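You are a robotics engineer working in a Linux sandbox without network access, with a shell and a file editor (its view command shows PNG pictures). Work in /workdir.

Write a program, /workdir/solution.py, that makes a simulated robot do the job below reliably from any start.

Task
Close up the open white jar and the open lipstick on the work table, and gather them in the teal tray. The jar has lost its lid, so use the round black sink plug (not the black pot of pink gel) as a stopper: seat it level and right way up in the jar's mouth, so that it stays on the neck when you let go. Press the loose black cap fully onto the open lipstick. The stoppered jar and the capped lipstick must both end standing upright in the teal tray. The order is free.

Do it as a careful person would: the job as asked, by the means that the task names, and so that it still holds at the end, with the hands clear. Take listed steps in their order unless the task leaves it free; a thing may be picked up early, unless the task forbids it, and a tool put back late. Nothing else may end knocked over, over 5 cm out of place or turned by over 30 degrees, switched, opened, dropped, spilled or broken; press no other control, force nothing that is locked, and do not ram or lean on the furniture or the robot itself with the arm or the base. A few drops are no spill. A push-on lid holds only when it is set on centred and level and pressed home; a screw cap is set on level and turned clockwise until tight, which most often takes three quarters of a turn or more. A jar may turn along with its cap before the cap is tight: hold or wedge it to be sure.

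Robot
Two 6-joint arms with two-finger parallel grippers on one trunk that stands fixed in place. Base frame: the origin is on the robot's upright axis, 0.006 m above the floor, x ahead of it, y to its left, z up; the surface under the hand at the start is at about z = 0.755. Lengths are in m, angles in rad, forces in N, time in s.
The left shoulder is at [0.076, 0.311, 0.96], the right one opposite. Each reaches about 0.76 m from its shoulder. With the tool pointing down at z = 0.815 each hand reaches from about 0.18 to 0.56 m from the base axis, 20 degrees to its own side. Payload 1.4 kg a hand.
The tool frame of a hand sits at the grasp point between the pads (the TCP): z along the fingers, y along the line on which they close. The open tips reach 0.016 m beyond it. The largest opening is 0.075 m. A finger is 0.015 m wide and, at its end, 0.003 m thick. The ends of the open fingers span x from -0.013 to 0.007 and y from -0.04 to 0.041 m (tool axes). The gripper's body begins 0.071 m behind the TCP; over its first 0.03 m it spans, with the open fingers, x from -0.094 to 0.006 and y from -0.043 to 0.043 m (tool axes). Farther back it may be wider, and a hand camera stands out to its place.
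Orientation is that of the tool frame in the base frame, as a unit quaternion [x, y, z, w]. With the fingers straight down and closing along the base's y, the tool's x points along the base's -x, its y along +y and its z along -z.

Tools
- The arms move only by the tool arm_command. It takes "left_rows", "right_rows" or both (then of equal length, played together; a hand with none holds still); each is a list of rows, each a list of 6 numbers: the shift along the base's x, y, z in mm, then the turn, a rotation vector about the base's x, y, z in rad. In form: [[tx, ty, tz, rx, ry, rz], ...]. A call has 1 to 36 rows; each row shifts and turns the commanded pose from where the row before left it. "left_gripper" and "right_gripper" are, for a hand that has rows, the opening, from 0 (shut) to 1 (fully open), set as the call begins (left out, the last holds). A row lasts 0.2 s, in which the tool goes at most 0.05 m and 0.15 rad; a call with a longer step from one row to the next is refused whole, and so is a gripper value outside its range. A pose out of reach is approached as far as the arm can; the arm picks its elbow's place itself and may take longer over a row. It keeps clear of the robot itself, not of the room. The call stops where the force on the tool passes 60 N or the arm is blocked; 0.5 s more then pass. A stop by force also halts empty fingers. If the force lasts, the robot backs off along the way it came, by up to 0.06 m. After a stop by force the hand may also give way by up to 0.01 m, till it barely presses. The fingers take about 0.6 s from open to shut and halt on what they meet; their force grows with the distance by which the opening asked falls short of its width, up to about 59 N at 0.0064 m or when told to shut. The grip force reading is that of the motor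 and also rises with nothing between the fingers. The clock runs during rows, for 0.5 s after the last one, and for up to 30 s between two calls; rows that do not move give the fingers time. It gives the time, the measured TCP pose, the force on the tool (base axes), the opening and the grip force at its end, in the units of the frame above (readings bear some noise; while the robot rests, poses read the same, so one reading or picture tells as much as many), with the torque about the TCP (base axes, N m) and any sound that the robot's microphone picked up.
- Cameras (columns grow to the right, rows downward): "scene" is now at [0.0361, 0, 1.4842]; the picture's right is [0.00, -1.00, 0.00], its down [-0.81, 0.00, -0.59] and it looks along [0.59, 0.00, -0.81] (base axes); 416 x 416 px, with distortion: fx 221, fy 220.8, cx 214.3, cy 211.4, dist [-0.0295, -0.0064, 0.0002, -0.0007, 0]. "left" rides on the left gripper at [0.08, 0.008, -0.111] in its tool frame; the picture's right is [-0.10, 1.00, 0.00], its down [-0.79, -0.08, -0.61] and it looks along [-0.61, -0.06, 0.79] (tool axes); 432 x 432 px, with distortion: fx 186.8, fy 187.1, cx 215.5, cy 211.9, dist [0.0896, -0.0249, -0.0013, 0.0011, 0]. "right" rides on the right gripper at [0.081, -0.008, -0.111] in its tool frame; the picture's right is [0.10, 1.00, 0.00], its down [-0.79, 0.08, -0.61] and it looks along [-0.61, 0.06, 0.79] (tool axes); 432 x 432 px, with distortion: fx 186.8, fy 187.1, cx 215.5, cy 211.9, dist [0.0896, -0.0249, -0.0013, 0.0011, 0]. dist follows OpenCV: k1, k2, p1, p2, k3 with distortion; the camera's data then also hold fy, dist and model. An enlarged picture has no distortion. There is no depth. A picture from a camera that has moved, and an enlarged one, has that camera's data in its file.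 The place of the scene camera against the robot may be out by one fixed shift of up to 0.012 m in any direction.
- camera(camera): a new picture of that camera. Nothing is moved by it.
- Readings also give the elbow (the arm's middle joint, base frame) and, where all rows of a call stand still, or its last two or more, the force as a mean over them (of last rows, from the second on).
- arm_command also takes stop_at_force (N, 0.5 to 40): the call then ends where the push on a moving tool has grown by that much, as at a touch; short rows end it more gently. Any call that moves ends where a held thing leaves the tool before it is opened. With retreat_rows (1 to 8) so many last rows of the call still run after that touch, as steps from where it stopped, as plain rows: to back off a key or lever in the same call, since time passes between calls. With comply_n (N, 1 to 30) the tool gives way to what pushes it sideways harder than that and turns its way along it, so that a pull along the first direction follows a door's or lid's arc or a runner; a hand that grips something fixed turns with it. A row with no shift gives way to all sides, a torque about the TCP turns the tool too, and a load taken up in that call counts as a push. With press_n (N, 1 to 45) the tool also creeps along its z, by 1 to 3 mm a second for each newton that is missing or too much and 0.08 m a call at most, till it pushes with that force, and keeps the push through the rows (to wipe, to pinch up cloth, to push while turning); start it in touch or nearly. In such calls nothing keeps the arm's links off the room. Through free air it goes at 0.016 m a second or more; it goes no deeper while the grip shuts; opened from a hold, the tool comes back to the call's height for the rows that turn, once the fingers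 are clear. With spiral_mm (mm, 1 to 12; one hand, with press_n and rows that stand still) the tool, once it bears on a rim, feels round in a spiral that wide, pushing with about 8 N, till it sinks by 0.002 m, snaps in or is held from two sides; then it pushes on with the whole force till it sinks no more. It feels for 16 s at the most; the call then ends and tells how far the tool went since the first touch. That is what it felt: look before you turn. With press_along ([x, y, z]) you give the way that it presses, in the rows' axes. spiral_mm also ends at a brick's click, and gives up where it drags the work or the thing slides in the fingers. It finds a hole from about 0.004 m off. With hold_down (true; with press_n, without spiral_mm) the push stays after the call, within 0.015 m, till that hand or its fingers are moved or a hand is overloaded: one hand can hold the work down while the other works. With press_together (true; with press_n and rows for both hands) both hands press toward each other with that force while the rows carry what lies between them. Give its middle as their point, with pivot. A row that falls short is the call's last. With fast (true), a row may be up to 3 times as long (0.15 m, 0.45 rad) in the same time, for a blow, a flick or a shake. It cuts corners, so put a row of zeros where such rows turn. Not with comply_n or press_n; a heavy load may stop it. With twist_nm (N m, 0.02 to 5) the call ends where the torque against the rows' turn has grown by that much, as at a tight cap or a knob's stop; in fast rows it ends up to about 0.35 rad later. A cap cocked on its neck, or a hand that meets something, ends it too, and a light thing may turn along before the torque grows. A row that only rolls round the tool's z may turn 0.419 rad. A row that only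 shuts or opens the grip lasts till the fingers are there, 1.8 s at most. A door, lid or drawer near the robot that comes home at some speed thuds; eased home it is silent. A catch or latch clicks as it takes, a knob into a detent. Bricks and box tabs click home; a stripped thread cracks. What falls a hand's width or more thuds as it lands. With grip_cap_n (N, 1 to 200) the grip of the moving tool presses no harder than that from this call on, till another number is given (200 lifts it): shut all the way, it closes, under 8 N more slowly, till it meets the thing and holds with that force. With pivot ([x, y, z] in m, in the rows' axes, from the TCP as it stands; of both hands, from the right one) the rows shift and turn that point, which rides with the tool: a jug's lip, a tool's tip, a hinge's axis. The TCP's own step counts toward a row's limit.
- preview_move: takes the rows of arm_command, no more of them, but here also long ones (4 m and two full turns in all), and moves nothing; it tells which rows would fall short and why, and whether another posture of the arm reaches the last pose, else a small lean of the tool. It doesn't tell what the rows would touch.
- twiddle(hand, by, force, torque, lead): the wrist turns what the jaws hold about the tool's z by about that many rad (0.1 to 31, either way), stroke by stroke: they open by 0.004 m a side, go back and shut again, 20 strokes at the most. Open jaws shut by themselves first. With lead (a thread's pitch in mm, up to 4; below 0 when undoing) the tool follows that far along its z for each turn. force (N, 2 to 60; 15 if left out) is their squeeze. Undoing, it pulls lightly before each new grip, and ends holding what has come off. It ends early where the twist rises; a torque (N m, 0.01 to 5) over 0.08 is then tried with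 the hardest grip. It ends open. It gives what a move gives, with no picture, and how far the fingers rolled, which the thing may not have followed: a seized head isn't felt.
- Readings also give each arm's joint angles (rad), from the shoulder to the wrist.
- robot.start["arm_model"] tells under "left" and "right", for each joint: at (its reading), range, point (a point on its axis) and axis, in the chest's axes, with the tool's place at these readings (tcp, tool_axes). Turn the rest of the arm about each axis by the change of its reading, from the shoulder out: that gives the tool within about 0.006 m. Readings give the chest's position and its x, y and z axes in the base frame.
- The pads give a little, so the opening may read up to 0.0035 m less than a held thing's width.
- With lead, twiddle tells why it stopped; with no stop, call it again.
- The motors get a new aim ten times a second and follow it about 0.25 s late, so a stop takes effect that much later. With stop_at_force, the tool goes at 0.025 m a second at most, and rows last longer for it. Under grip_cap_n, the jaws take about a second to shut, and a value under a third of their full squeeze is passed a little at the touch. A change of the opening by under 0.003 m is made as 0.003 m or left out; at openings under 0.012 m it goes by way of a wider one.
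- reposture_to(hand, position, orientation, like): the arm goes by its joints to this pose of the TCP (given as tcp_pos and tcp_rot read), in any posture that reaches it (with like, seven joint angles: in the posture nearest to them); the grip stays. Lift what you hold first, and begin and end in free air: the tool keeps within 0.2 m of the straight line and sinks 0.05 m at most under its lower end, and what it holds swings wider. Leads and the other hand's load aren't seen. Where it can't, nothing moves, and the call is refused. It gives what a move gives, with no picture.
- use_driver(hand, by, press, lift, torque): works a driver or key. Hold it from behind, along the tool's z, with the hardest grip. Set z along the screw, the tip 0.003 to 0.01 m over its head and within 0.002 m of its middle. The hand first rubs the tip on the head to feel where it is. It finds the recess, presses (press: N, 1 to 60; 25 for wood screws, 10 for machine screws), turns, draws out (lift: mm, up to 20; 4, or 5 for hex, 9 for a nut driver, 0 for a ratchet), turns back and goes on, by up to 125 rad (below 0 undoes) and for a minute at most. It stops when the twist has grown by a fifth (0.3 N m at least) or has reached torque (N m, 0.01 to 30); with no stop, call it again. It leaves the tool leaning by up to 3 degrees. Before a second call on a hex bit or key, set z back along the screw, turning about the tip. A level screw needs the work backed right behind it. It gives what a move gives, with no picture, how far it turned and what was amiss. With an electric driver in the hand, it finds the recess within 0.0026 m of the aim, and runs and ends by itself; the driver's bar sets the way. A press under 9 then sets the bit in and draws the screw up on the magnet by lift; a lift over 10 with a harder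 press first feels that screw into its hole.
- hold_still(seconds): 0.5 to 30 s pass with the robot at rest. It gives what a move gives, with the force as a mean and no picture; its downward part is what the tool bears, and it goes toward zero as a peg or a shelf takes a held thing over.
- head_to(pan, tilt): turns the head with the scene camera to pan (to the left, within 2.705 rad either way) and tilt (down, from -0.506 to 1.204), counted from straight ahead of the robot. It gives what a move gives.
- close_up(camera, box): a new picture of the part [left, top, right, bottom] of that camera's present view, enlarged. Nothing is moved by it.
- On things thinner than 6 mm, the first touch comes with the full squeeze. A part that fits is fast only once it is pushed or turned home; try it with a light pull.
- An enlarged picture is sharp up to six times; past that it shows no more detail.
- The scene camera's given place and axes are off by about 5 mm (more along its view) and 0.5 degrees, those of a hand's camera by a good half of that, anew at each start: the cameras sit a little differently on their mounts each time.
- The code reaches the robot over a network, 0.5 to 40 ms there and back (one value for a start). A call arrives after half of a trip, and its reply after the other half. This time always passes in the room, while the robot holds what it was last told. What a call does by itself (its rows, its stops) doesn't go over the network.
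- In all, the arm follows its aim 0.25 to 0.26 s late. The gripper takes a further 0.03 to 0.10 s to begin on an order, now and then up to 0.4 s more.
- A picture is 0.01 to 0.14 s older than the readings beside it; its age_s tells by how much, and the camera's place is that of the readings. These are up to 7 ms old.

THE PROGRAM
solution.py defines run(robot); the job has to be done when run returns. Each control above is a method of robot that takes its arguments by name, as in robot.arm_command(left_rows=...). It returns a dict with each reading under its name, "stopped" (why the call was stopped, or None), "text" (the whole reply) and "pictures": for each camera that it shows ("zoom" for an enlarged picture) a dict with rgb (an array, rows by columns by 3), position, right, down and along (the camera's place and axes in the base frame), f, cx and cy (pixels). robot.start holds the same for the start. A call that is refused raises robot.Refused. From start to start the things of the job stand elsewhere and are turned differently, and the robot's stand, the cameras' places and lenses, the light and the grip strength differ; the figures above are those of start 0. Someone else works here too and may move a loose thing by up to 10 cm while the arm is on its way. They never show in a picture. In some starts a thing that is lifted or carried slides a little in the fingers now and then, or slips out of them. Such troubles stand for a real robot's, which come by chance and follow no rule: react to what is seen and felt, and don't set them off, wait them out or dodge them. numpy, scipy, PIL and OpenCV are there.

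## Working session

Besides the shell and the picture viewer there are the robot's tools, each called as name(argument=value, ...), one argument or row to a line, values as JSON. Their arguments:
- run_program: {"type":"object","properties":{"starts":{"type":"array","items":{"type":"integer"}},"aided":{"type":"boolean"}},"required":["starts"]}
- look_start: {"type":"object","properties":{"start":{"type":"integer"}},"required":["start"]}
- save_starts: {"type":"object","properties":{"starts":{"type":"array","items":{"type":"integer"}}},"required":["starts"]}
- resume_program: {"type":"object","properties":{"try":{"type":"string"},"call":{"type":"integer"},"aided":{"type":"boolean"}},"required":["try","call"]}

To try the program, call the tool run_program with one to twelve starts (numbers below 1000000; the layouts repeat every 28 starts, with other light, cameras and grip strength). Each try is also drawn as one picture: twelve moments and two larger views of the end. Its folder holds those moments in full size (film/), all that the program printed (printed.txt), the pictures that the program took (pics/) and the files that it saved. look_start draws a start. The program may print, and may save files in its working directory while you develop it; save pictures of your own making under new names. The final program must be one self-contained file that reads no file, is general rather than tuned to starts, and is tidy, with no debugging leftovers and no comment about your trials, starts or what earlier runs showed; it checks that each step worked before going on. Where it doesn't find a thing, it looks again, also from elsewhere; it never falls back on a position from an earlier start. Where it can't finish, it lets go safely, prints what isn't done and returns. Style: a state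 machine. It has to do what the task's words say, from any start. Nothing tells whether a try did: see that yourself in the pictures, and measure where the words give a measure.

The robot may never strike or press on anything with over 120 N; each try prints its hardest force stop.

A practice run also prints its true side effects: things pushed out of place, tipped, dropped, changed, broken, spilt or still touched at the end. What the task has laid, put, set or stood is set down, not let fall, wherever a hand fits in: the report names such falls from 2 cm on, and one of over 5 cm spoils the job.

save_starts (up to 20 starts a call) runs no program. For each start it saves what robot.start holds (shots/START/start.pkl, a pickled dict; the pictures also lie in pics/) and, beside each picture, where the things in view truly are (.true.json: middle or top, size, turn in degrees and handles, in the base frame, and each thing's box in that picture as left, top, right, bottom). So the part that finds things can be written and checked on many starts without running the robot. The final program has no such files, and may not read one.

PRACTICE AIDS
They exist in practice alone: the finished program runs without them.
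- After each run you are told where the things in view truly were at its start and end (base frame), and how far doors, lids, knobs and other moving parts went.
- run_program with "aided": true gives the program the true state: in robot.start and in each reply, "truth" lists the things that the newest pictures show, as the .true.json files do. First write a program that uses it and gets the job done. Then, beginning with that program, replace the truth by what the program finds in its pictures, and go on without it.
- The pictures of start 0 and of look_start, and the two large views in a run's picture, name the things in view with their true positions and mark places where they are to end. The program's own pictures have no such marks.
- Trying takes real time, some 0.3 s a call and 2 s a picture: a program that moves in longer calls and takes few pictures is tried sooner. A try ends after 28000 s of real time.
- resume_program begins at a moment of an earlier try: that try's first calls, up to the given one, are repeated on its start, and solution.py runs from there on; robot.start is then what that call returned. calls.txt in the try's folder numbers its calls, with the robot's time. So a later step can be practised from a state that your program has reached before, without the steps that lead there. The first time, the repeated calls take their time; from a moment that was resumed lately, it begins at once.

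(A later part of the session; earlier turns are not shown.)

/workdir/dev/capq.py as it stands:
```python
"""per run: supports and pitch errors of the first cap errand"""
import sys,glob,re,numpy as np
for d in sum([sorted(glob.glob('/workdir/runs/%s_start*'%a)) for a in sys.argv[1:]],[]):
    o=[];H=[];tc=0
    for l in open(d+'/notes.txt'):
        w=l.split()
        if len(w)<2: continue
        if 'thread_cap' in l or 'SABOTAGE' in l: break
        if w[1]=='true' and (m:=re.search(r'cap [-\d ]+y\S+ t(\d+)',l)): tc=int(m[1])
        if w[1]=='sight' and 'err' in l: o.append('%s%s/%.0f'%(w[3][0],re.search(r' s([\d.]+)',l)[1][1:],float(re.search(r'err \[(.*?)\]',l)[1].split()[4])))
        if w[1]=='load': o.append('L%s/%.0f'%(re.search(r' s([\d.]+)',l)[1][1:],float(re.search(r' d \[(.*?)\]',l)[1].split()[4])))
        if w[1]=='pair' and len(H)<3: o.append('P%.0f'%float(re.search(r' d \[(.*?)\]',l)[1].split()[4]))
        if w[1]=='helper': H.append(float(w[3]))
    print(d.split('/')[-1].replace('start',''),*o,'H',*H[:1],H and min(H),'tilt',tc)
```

run_program(
  starts=[32,57,58,59,61,64,75,83,53,35],
  aided=true,
)

```text
start 32: the program ran to its end; ended at 250 s after 409 calls; force stops 0; side effects: none; picture: runs/037_start32/film.png
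truly, at the start (base frame, m): lipstick middle [0.511, 0.036, 0.789], turned -112.0 degrees; nail remover jar middle [0.467, -0.081, 0.796], turned -160.0 degrees; teal sorting tray top [0.31, -0.053, 0.76], turned -80.0 degrees; plug middle [0.434, -0.185, 0.77], turned -45.0 degrees; lipstick cap middle [0.426, 0.149, 0.778], turned 85.0 degrees; sorting tray middle [0.31, -0.053, 0.766], turned -80.0 degrees; settled polish bottle middle [0.547, -0.174, 0.793], turned -95.0 degrees; settled polish bottle middle [0.542, -0.224, 0.793], turned -95.0 degrees; used tip bar middle [0.561, 0.086, 0.765], turned 91.0 degrees; settled polish bottle middle [0.551, -0.124, 0.793], turned -95.0 degrees; bare tip bar middle [0.572, 0.2, 0.765], turned 85.0 degrees; badge blank middle [0.546, -0.284, 0.76], turned -95.0 degrees; used tip bar middle [0.606, 0.082, 0.765], turned 94.0 degrees; filled resin mould middle [0.57, -0.036, 0.763], turned 93.0 degrees; bare tip bar middle [0.616, 0.196, 0.765], turned 88.0 degrees; badge blank middle [0.539, -0.359, 0.76], turned -95.0 degrees
truly, at the end (base frame, m): lipstick middle [0.302, -0.012, 0.793], turned -141.0 degrees; nail remover jar middle [0.316, -0.078, 0.8], turned -153.0 degrees; teal sorting tray top [0.31, -0.053, 0.76], turned -80.0 degrees; plug middle [0.315, -0.077, 0.854], turned -21.0 degrees; silver ring middle [0.523, -0.533, 0.76], turned 85.0 degrees; badge blank middle [0.532, -0.434, 0.76], turned -95.0 degrees; silver bangle middle [0.516, -0.608, 0.762], turned 85.0 degrees; badge blank middle [0.539, -0.359, 0.76], turned -95.0 degrees; steel cuff middle [0.509, -0.683, 0.766], turned 85.0 degrees; badge blank middle [0.546, -0.284, 0.76], turned -95.0 degrees; painted tip bar middle [0.582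, 0.315, 0.765], turned 79.0 degrees
truly, parts that move: remover tin lid turns from 0 (shut) to 105 (open) degrees: -0 at the start, -0 to -0 on the way, -0 at the end; electric nail file switch slides from 0 (shut) to 12 (open) mm: 0 at the start, 0 to 0 on the way, 0 at the end
[409] done
cpu 26 {'lip': (302, -12, 793, -141, 0), 'jar': (316, -78, 800, -153, 0), 'plug': (315, -77, 854, -21, 0), 'tray': (310, -53, 766, -80, 0), 'cap': (302, -12, 813, 39, 0)}

start 57: the program ran to its end; ended at 213 s after 292 calls; force stops 0; side effects: none; picture: runs/037_start57/film.png
truly, at the start (base frame, m): lipstick middle [0.478, 0.034, 0.788], turned 129.0 degrees; nail remover jar middle [0.481, -0.127, 0.795], turned 6.0 degrees; teal sorting tray top [0.324, -0.007, 0.758], turned -132.0 degrees; plug middle [0.304, -0.162, 0.768], turned -119.0 degrees; lipstick cap middle [0.427, 0.156, 0.777], turned 83.0 degrees; sorting tray middle [0.324, -0.007, 0.765], turned -132.0 degrees; settled polish bottle middle [0.539, -0.17, 0.792], turned -97.0 degrees; settled polish bottle middle [0.534, -0.219, 0.792], turned -97.0 degrees; settled polish bottle middle [0.545, -0.12, 0.792], turned -97.0 degrees; used tip bar middle [0.56, 0.09, 0.764], turned 89.0 degrees; badge blank middle [0.537, -0.28, 0.759], turned -97.0 degrees; bare tip bar middle [0.573, 0.204, 0.764], turned 83.0 degrees; filled resin mould middle [0.566, -0.032, 0.762], turned 91.0 degrees; used tip bar middle [0.604, 0.084, 0.764], turned 92.0 degrees; badge blank middle [0.528, -0.355, 0.759], turned -97.0 degrees; bare tip bar middle [0.618, 0.199, 0.764], turned 86.0 degrees
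truly, at the end (base frame, m): lipstick middle [0.295, -0.038, 0.792], turned 121.0 degrees; nail remover jar middle [0.343, 0.014, 0.799], turned 67.0 degrees; teal sorting tray top [0.324, -0.007, 0.758], turned -132.0 degrees; plug middle [0.342, 0.014, 0.852], turned -100.0 degrees; silver ring middle [0.508, -0.529, 0.759], turned 83.0 degrees; badge blank middle [0.519, -0.429, 0.759], turned -97.0 degrees; silver bangle middle [0.499, -0.603, 0.761], turned 83.0 degrees; badge blank middle [0.528, -0.355, 0.759], turned -97.0 degrees; steel cuff middle [0.49, -0.678, 0.765], turned 83.0 degrees; badge blank middle [0.537, -0.28, 0.759], turned -97.0 degrees
truly, parts that move: remover tin lid turns from 0 (shut) to 105 (open) degrees: -0 at the start, -0 to -0 on the way, -0 at the end; electric nail file switch slides from 0 (shut) to 12 (open) mm: 0 at the start, 0 to 0 on the way, 0 at the end
[292] done
cpu 23 {'lip': (295, -38, 792, 121, 0), 'jar': (343, 14, 799, 67, 0), 'plug': (342, 14, 852, -100, 0), 'tray': (324, -7, 765, -132, 0), 'cap': (295, -38, 811, 33, 0)}

start 58: the program ran to its end; ended at 199 s after 300 calls; force stops 0; side effects: none; picture: runs/037_start58/film.png
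truly, at the start (base frame, m): lipstick middle [0.36, 0.157, 0.784], turned -19.0 degrees; nail remover jar middle [0.485, -0.045, 0.791], turned -9.0 degrees; teal sorting tray top [0.35, 0.028, 0.754], turned 6.0 degrees; plug middle [0.38, -0.12, 0.764], turned -36.0 degrees; lipstick cap middle [0.416, 0.192, 0.773], turned 97.0 degrees; sorting tray middle [0.35, 0.028, 0.761], turned 6.0 degrees; bare tip bar middle [0.547, 0.274, 0.76], turned 97.0 degrees; used tip bar middle [0.561, 0.16, 0.76], turned 103.0 degrees; bare tip bar middle [0.592, 0.279, 0.76], turned 100.0 degrees; used tip bar middle [0.606, 0.165, 0.76], turned 106.0 degrees; painted tip bar middle [0.533, 0.388, 0.76], turned 91.0 degrees; filled resin mould middle [0.595, 0.043, 0.758], turned 105.0 degrees; painted tip bar middle [0.577, 0.393, 0.76], turned 94.0 degrees; gel brush middle [0.65, 0.282, 0.756], turned 101.0 degrees; settled polish bottle middle [0.603, -0.097, 0.788], turned -83.0 degrees; settled polish bottle middle [0.609, -0.147, 0.788], turned -83.0 degrees
truly, at the end (base frame, m): lipstick middle [0.311, 0.022, 0.788], turned -56.0 degrees; nail remover jar middle [0.378, 0.032, 0.795], turned 9.0 degrees; teal sorting tray top [0.35, 0.028, 0.754], turned 6.0 degrees; plug middle [0.377, 0.032, 0.848], turned -14.0 degrees; painted tip bar middle [0.533, 0.388, 0.76], turned 91.0 degrees; painted tip bar middle [0.577, 0.393, 0.76], turned 94.0 degrees; bare tip bar middle [0.547, 0.274, 0.76], turned 97.0 degrees
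truly, parts that move: remover tin lid turns from 0 (shut) to 105 (open) degrees: -0 at the start, -0 to -0 on the way, -0 at the end; electric nail file switch slides from 0 (shut) to 12 (open) mm: 0 at the start, 0 to 0 on the way, 0 at the end
[300] done
cpu 21 {'lip': (311, 22, 788, -56, 0), 'jar': (378, 32, 795, 9, 0), 'plug': (377, 32, 848, -14, 0), 'tray': (350, 28, 761, 6, 0), 'cap': (311, 22, 807, 36, 0)}

start 59: the program ran to its end; ended at 221 s after 315 calls; force stops 0; side effects: none; picture: runs/037_start59/film.png
truly, at the start (base frame, m): lipstick middle [0.507, 0.194, 0.799], turned 12.0 degrees; nail remover jar middle [0.524, -0.029, 0.806], turned 176.0 degrees; teal sorting tray top [0.383, 0.081, 0.769], turned -61.0 degrees; plug middle [0.486, -0.111, 0.779], turned 3.0 degrees; lipstick cap middle [0.438, 0.23, 0.788], turned 96.0 degrees; sorting tray middle [0.383, 0.081, 0.776], turned -61.0 degrees; bare tip bar middle [0.57, 0.31, 0.775], turned 96.0 degrees; used tip bar middle [0.583, 0.196, 0.775], turned 102.0 degrees; painted tip bar middle [0.558, 0.425, 0.775], turned 90.0 degrees; bare tip bar middle [0.615, 0.315, 0.775], turned 99.0 degrees; used tip bar middle [0.628, 0.201, 0.775], turned 105.0 degrees; settled polish bottle middle [0.616, -0.011, 0.803], turned -84.0 degrees; settled polish bottle middle [0.622, -0.061, 0.803], turned -84.0 degrees; settled polish bottle middle [0.627, -0.111, 0.803], turned -84.0 degrees; filled resin mould middle [0.616, 0.079, 0.773], turned 104.0 degrees; painted tip bar middle [0.602, 0.43, 0.775], turned 93.0 degrees
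truly, at the end (base frame, m): lipstick middle [0.364, 0.118, 0.803], turned -31.0 degrees; nail remover jar middle [0.399, 0.063, 0.81], turned -162.0 degrees; teal sorting tray top [0.383, 0.082, 0.769], turned -61.0 degrees; plug middle [0.399, 0.062, 0.863], turned 13.0 degrees; painted tip bar middle [0.558, 0.425, 0.775], turned 90.0 degrees; lipstick cap middle [0.364, 0.118, 0.822], turned 59.0 degrees; painted tip bar middle [0.602, 0.43, 0.775], turned 93.0 degrees; bare tip bar middle [0.57, 0.31, 0.775], turned 96.0 degrees
truly, parts that move: electric nail file switch slides from 0 (shut) to 12 (open) mm: 0 at the start, 0 to 0 on the way, 0 at the end; remover tin lid turns from 0 (shut) to 105 (open) degrees: -0 at the start, -0 to -0 on the way, -0 at the end
[315] done
cpu 23 {'lip': (364, 118, 803, -31, 0), 'jar': (399, 63, 810, -162, 0), 'plug': (399, 62, 863, 13, 0), 'tray': (383, 82, 776, -61, 0), 'cap': (364, 118, 822, 59, 0)}

start 61: the program ran to its end; ended at 210 s after 286 calls; force stops 0; side effects: none; picture: runs/037_start61/film.png
truly, at the start (base frame, m): lipstick middle [0.486, 0.23, 0.8], turned -11.0 degrees; nail remover jar middle [0.459, -0.088, 0.807], turned -173.0 degrees; teal sorting tray top [0.337, -0.005, 0.771], turned 62.0 degrees; plug middle [0.379, -0.26, 0.781], turned -22.0 degrees; sorting tray middle [0.337, -0.005, 0.777], turned 62.0 degrees; settled polish bottle middle [0.563, -0.161, 0.804], turned -95.0 degrees; settled polish bottle middle [0.559, -0.21, 0.804], turned -95.0 degrees; settled polish bottle middle [0.568, -0.111, 0.804], turned -95.0 degrees; filled resin mould middle [0.586, -0.022, 0.774], turned 93.0 degrees; lipstick cap middle [0.442, 0.162, 0.789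], turned 85.0 degrees; badge blank middle [0.556, -0.346, 0.771], turned -95.0 degrees; remover tin lid middle [0.659, -0.2, 0.792], turned to -0.0 degrees (shut 0.0, open 105.0); polish remover tin middle [0.66, -0.2, 0.777], turned -95.0 degrees; used tip bar middle [0.577, 0.099, 0.776], turned 91.0 degrees; electric nail file switch middle [0.67, -0.05, 0.796], slid to 0.0 (shut 0.0, open 0.012); painted tip bar middle [0.598, 0.328, 0.776], turned 79.0 degrees
truly, at the end (base frame, m): lipstick middle [0.355, 0.032, 0.804], turned -64.0 degrees; nail remover jar middle [0.325, -0.027, 0.811], turned -160.0 degrees; teal sorting tray top [0.337, -0.005, 0.771], turned 62.0 degrees; plug middle [0.324, -0.027, 0.865], turned 25.0 degrees; badge blank middle [0.549, -0.42, 0.771], turned -95.0 degrees; silver ring middle [0.54, -0.52, 0.771], turned 85.0 degrees; silver bangle middle [0.533, -0.595, 0.773], turned 85.0 degrees; badge blank middle [0.556, -0.346, 0.771], turned -95.0 degrees
truly, parts that move: remover tin lid turns from 0 (shut) to 105 (open) degrees: -0 at the start, -0 to -0 on the way, -0 at the end; electric nail file switch slides from 0 (shut) to 12 (open) mm: 0 at the start, 0 to 0 on the way, 0 at the end
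[286] done
cpu 22 {'lip': (355, 32, 804, -64, 0), 'jar': (325, -27, 811, -160, 0), 'plug': (324, -27, 865, 25, 0), 'tray': (337, -5, 777, 62, 0), 'cap': (355, 32, 824, 47, 0)}

start 64: the program ran to its end; ended at 245 s after 362 calls; force stops 0; side effects: none; picture: runs/037_start64/film.png
truly, at the start (base frame, m): lipstick middle [0.506, 0.049, 0.793], turned -146.0 degrees; nail remover jar middle [0.442, -0.135, 0.8], turned -35.0 degrees; teal sorting tray top [0.365, 0.027, 0.764], turned -72.0 degrees; plug middle [0.34, -0.158, 0.774], turned 179.0 degrees; sorting tray middle [0.365, 0.027, 0.77], turned -72.0 degrees; lipstick cap middle [0.461, 0.173, 0.782], turned 85.0 degrees; settled polish bottle middle [0.583, -0.149, 0.797], turned -95.0 degrees; settled polish bottle middle [0.578, -0.199, 0.797], turned -95.0 degrees; settled polish bottle middle [0.587, -0.1, 0.797], turned -95.0 degrees; used tip bar middle [0.596, 0.11, 0.769], turned 91.0 degrees; badge blank middle [0.583, -0.26, 0.764], turned -95.0 degrees; filled resin mould middle [0.605, -0.011, 0.767], turned 93.0 degrees; bare tip bar middle [0.606, 0.225, 0.769], turned 85.0 degrees; used tip bar middle [0.641, 0.106, 0.769], turned 94.0 degrees; badge blank middle [0.576, -0.335, 0.764], turned -95.0 degrees; bare tip bar middle [0.651, 0.221, 0.769], turned 88.0 degrees
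truly, at the end (base frame, m): lipstick middle [0.352, 0.065, 0.797], turned -135.0 degrees; nail remover jar middle [0.374, 0.005, 0.804], turned -17.0 degrees; teal sorting tray top [0.365, 0.027, 0.764], turned -72.0 degrees; plug middle [0.374, 0.005, 0.858], turned -162.0 degrees; silver ring middle [0.56, -0.509, 0.764], turned 85.0 degrees; badge blank middle [0.569, -0.409, 0.764], turned -95.0 degrees; silver bangle middle [0.554, -0.584, 0.766], turned 85.0 degrees
truly, parts that move: remover tin lid turns from 0 (shut) to 105 (open) degrees: -0 at the start, -0 to -0 on the way, -0 at the end; electric nail file switch slides from 0 (shut) to 12 (open) mm: 0 at the start, 0 to 0 on the way, 0 at the end
[362] done
cpu 25 {'lip': (352, 65, 797, -135, 0), 'jar': (374, 5, 804, -17, 0), 'plug': (374, 5, 858, -162, 0), 'tray': (365, 27, 770, -72, 0), 'cap': (352, 65, 817, 48, 0)}

start 75: the program ran to its end; ended at 222 s after 323 calls; force stops 0; side effects: none; picture: runs/037_start75/film.png
truly, at the start (base frame, m): lipstick middle [0.449, 0.192, 0.784], turned -68.0 degrees; nail remover jar middle [0.482, -0.065, 0.791], turned 4.0 degrees; teal sorting tray top [0.335, 0.06, 0.754], turned -95.0 degrees; plug middle [0.314, -0.181, 0.764], turned -164.0 degrees; sorting tray middle [0.335, 0.06, 0.761], turned -95.0 degrees; lipstick cap middle [0.394, 0.195, 0.773], turned 96.0 degrees; settled polish bottle middle [0.57, -0.047, 0.788], turned -84.0 degrees; settled polish bottle middle [0.576, -0.097, 0.788], turned -84.0 degrees; settled polish bottle middle [0.581, -0.147, 0.788], turned -84.0 degrees; painted tip bar middle [0.514, 0.389, 0.76], turned 90.0 degrees; filled resin mould middle [0.571, 0.043, 0.758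], turned 104.0 degrees; painted tip bar middle [0.558, 0.394, 0.76], turned 93.0 degrees; badge blank middle [0.597, -0.205, 0.755], turned -84.0 degrees; used tip bar middle [0.538, 0.16, 0.76], turned 102.0 degrees; bare tip bar middle [0.526, 0.275, 0.76], turned 96.0 degrees; gel pot middle [0.615, 0.43, 0.762], turned 96.0 degrees
truly, at the end (base frame, m): lipstick middle [0.34, 0.103, 0.788], turned -125.0 degrees; nail remover jar middle [0.335, 0.038, 0.795], turned 31.0 degrees; teal sorting tray top [0.335, 0.06, 0.754], turned -95.0 degrees; plug middle [0.333, 0.037, 0.848], turned -138.0 degrees; painted tip bar middle [0.514, 0.389, 0.76], turned 90.0 degrees; lipstick cap middle [0.34, 0.103, 0.807], turned 54.0 degrees; painted tip bar middle [0.558, 0.394, 0.76], turned 93.0 degrees; bare tip bar middle [0.526, 0.275, 0.76], turned 96.0 degrees
truly, parts that move: electric nail file switch slides from 0 (shut) to 12 (open) mm: 0 at the start, 0 to 0 on the way, 0 at the end; remover tin lid turns from 0 (shut) to 105 (open) degrees: -0 at the start, -0 to -0 on the way, -0 at the end
[323] done
cpu 24 {'lip': (340, 103, 788, -125, 0), 'jar': (335, 38, 795, 31, 0), 'plug': (333, 37, 848, -138, 0), 'tray': (335, 60, 761, -95, 0), 'cap': (340, 103, 807, 54, 0)}

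start 83: the program ran to its end; ended at 240 s after 305 calls; force stops 0; side effects: none; picture: runs/037_start83/film.png
truly, at the start (base frame, m): lipstick middle [0.566, 0.194, 0.789], turned 87.0 degrees; nail remover jar middle [0.517, -0.052, 0.796], turned 80.0 degrees; teal sorting tray top [0.371, 0.026, 0.76], turned -90.0 degrees; plug middle [0.45, -0.26, 0.77], turned 70.0 degrees; sorting tray middle [0.371, 0.026, 0.766], turned -90.0 degrees; settled polish bottle middle [0.617, -0.144, 0.793], turned -94.0 degrees; settled polish bottle middle [0.614, -0.194, 0.793], turned -94.0 degrees; settled polish bottle middle [0.611, -0.244, 0.793], turned -94.0 degrees; lipstick cap middle [0.483, 0.124, 0.778], turned 86.0 degrees; filled resin mould middle [0.633, -0.055, 0.763], turned 94.0 degrees; used tip bar middle [0.62, 0.066, 0.765], turned 92.0 degrees; badge blank middle [0.612, -0.38, 0.76], turned -94.0 degrees
truly, at the end (base frame, m): lipstick middle [0.374, 0.066, 0.793], turned 60.0 degrees; nail remover jar middle [0.376, 0.002, 0.8], turned 93.0 degrees; teal sorting tray top [0.371, 0.026, 0.76], turned -90.0 degrees; plug middle [0.375, 0.001, 0.854], turned 115.0 degrees
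truly, parts that move: electric nail file switch slides from 0 (shut) to 12 (open) mm: 0 at the start, 0 to 0 on the way, 0 at the end; remover tin lid turns from 0 (shut) to 105 (open) degrees: -0 at the start, -0 to -0 on the way, -0 at the end
[305] done
cpu 23 {'lip': (374, 66, 793, 60, 0), 'jar': (376, 2, 800, 93, 0), 'plug': (375, 1, 854, 115, 0), 'tray': (371, 26, 766, -90, 0), 'cap': (374, 66, 813, 60, 0)}

start 53: the program ran to its end; ended at 265 s after 488 calls; force stops 0; side effects: none; picture: runs/037_start53/film.png
truly, at the start (base frame, m): lipstick middle [0.44, 0.139, 0.787], turned 2.0 degrees; nail remover jar middle [0.506, -0.12, 0.794], turned 112.0 degrees; teal sorting tray top [0.367, -0.05, 0.758], turned -92.0 degrees; plug middle [0.445, -0.227, 0.768], turned 95.0 degrees; lipstick cap middle [0.485, 0.105, 0.776], turned 84.0 degrees; sorting tray middle [0.367, -0.05, 0.764], turned -92.0 degrees; bare tip bar middle [0.63, 0.156, 0.763], turned 84.0 degrees; used tip bar middle [0.619, 0.041, 0.763], turned 90.0 degrees; settled polish bottle middle [0.608, -0.168, 0.791], turned -96.0 degrees; settled polish bottle middle [0.603, -0.218, 0.791], turned -96.0 degrees; settled polish bottle middle [0.598, -0.268, 0.791], turned -96.0 degrees; painted tip bar middle [0.642, 0.27, 0.763], turned 78.0 degrees; bare tip bar middle [0.675, 0.151, 0.763], turned 87.0 degrees; used tip bar middle [0.664, 0.037, 0.763], turned 93.0 degrees; filled resin mould middle [0.627, -0.08, 0.761], turned 92.0 degrees; badge blank middle [0.602, -0.329, 0.758], turned -96.0 degrees
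truly, at the end (base frame, m): lipstick middle [0.369, -0.01, 0.791], turned -48.0 degrees; nail remover jar middle [0.367, -0.073, 0.798], turned 144.0 degrees; teal sorting tray top [0.368, -0.05, 0.758], turned -92.0 degrees; plug middle [0.367, -0.074, 0.852], turned 154.0 degrees; badge blank middle [0.587, -0.478, 0.758], turned -96.0 degrees; badge blank middle [0.594, -0.403, 0.758], turned -96.0 degrees
truly, parts that move: remover tin lid turns from 0 (shut) to 105 (open) degrees: -0 at the start, -0 to -0 on the way, -0 at the end; electric nail file switch slides from 0 (shut) to 12 (open) mm: 0 at the start, 0 to 0 on the way, 0 at the end
[415] approach: the plug is not where it was
[488] done
cpu 31 {'lip': (369, -10, 791, -48, 0), 'jar': (367, -73, 798, 144, 0), 'plug': (367, -74, 852, 154, 0), 'tray': (368, -50, 764, -92, 0), 'cap': (369, -10, 811, 42, 0)}

start 35: the program ran to its end; ended at 242 s after 355 calls; force stops 0; side effects: none; picture: runs/037_start35/film.png
truly, at the start (base frame, m): lipstick middle [0.39, 0.167, 0.79], turned 145.0 degrees; nail remover jar middle [0.526, -0.107, 0.797], turned -90.0 degrees; teal sorting tray top [0.39, 0.007, 0.76], turned 96.0 degrees; plug middle [0.411, -0.204, 0.77], turned 16.0 degrees; lipstick cap middle [0.43, 0.175, 0.779], turned 94.0 degrees; sorting tray middle [0.39, 0.007, 0.767], turned 96.0 degrees; used tip bar middle [0.573, 0.136, 0.766], turned 100.0 degrees; settled polish bottle middle [0.602, -0.123, 0.794], turned -86.0 degrees; settled polish bottle middle [0.598, -0.073, 0.794], turned -86.0 degrees; bare tip bar middle [0.564, 0.25, 0.766], turned 94.0 degrees; settled polish bottle middle [0.606, -0.173, 0.794], turned -86.0 degrees; used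 tip bar middle [0.618, 0.139, 0.766], turned 103.0 degrees; filled resin mould middle [0.602, 0.017, 0.764], turned 102.0 degrees; bare tip bar middle [0.609, 0.253, 0.766], turned 97.0 degrees; badge blank middle [0.62, -0.232, 0.761], turned -86.0 degrees; painted tip bar middle [0.556, 0.365, 0.766], turned 88.0 degrees
truly, at the end (base frame, m): lipstick middle [0.391, 0.045, 0.794], turned 142.0 degrees; nail remover jar middle [0.394, -0.014, 0.801], turned -85.0 degrees; teal sorting tray top [0.39, 0.007, 0.76], turned 96.0 degrees; plug middle [0.393, -0.015, 0.854], turned 51.0 degrees; painted tip bar middle [0.556, 0.365, 0.766], turned 88.0 degrees
truly, parts that move: remover tin lid turns from 0 (shut) to 105 (open) degrees: -0 at the start, -0 to -0 on the way, -0 at the end; electric nail file switch slides from 0 (shut) to 12 (open) mm: 0 at the start, 0 to 0 on the way, 0 at the end
[220] approach: the jar is not where it was
[355] done
cpu 29 {'lip': (391, 45, 794, 142, 0), 'jar': (394, -14, 801, -85, 0), 'plug': (393, -15, 854, 51, 0), 'tray': (390, 7, 767, 96, 0), 'cap': (391, 45, 813, 51, 0)}
```

```bash
cd /workdir && python3 dev/sum.py 037 | tail -60; python3 dev/capq.py 037 | tail -40; cat build.sh
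```

```text
32 L(67,55) thr@218 hops2 F21 L(54,86) R(72,21) R(59,36) hops0 tilt4 | 318:load jar 0.51/0.91; 387:sigh jar 0.54/0.93
35 L(19,70) thr@150 hops1 F9 L(64,98) R(70,24) R(79,33) R(61,37) 316:plug d5/1° hops0 tilt2 | 227:conf jar 0.00/0.12; 220:sigh jar 0.17/0.15
53 L(17,93) thr@294 hops3 F3 L(96,96) R(83,31) R(61,38) R(59,38) hops0 tilt4 | 422:conf plug 0.00/0.00; 415:sigh plug 0.23/0.14
57 L(67,49) thr@101 hops0 F15 L(50,94) R(95,28) R(41,60) hops0 tilt4 | 289:conf capped 0.58/0.88; 169:conf capped 0.56/0.92
58 L(27,55) thr@121 hops0 F3 L(55,99) R(55,31) R(61,44) hops0 tilt3 | 297:conf capped 0.48/0.67; 244:conf capped 0.48/0.69
59 L(37,80) thr@132 hops0 F9 L(86,99) R(61,21) 220:jar d20/1° R(61,31) hops0 tilt2 | 55:pair cap 0.39/1.00; 53:load cap 0.44/1.00
61 L(28,97) thr@111 hops0 F6 L(97,81) R(72,51) R(61,54) hops0 tilt6 | 253:load plug 0.46/0.89; 172:conf capped 0.63/0.66
64 L(53,67) thr@179 hops1 F15 L(73,94) R(77,20) R(61,33) hops0 tilt4 | 339:sigh jar 0.59/0.94; 248:conf capped 0.66/0.90
75 L(35,77) thr@141 hops1 F12 L(75,97) R(89,45) R(61,47) hops0 tilt2 | 292:load plug 0.41/0.96; 289:load plug 0.50/0.93
83 L(38,83) thr@111 hops0 F27 L(76,82) R(83,34) R(61,40) hops0 tilt6 | 211:load jar 0.52/0.81; 197:sigh jar 0.59/0.79
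037_32 c.65/-3 c.86/-2 c.76/-2 c.77/-2 L.90/-3 L.91/-3 o.99/4 o.98/-1 L.00/-3 P3 P-0 H 0.92 0.87 tilt 2
037_35 c.94/-4 c.96/-3 c.99/-3 c.96/-3 L.67/0 L.00/-2 o.92/-2 o.93/-2 L.00/-2 P2 P0 H 0.93 0.92 tilt 1
037_53 c.84/2 c.91/3 c.84/3 c.86/3 L.00/-3 L.00/-2 o.99/5 o.89/2 L.00/-0 P2 P0 H 0.73 0.72 tilt 1
037_57 c.97/3 c.93/3 c.99/3 c.99/3 L.00/-1 L.00/-1 o.96/0 o.96/2 L.00/0 P4 P0 H 0.96 0.96 tilt 2
037_58 c.94/-7 c.94/-6 c.87/-6 c.84/-6 L.99/-3 L.00/-1 o.99/-4 o.97/-0 L.00/-1 P2 P0 H 0.92 0.92 tilt 1
037_59 c.87/-8 c.89/-7 c.86/-7 c.79/-7 L.00/-3 L.00/-0 o.88/-4 o.97/-2 L.00/-1 P1 P0 H 0.9 0.89 tilt 0
037_61 c.93/-3 c.95/-2 c.86/-2 c.86/-1 L.00/-3 L.00/-0 o.00/0 o.98/0 L.00/1 P-0 P0 H 0.96 0.9 tilt 1
037_64 c.90/-7 c.98/-4 c.90/-4 L.99/-2 L.00/-2 o.96/-2 o.85/-2 L.00/-1 P3 P-0 H 0.84 0.72 tilt 1
037_75 c.88/-0 c.95/1 c.00/1 c.99/2 L.00/-1 L.00/0 o.96/1 o.95/4 L.99/-0 P2 P-0 H 0.89 0.8 tilt 1
037_83 c.89/-1 c.00/0 c.00/1 c.99/1 L.98/-0 L.00/0 o.97/0 o.97/-1 L.00/-0 P1 P0 H 0.79 0.77 tilt 1
#!/bin/sh
# build.sh [final | "{'cap': (ferry first, rise mm, rx, ry, rz deg)}"]
cd /workdir
if [ "$1" = final ]; then cat dev/p[1-9]_*.py | grep -v '^ *note(' > solution.py
else cat dev/p[1-9]_*.py dev/dbg.py | sed "s/^#DROP/_DROP = ${1:-dict()}/" > solution.py; fi
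python3 -c "import solution"
```

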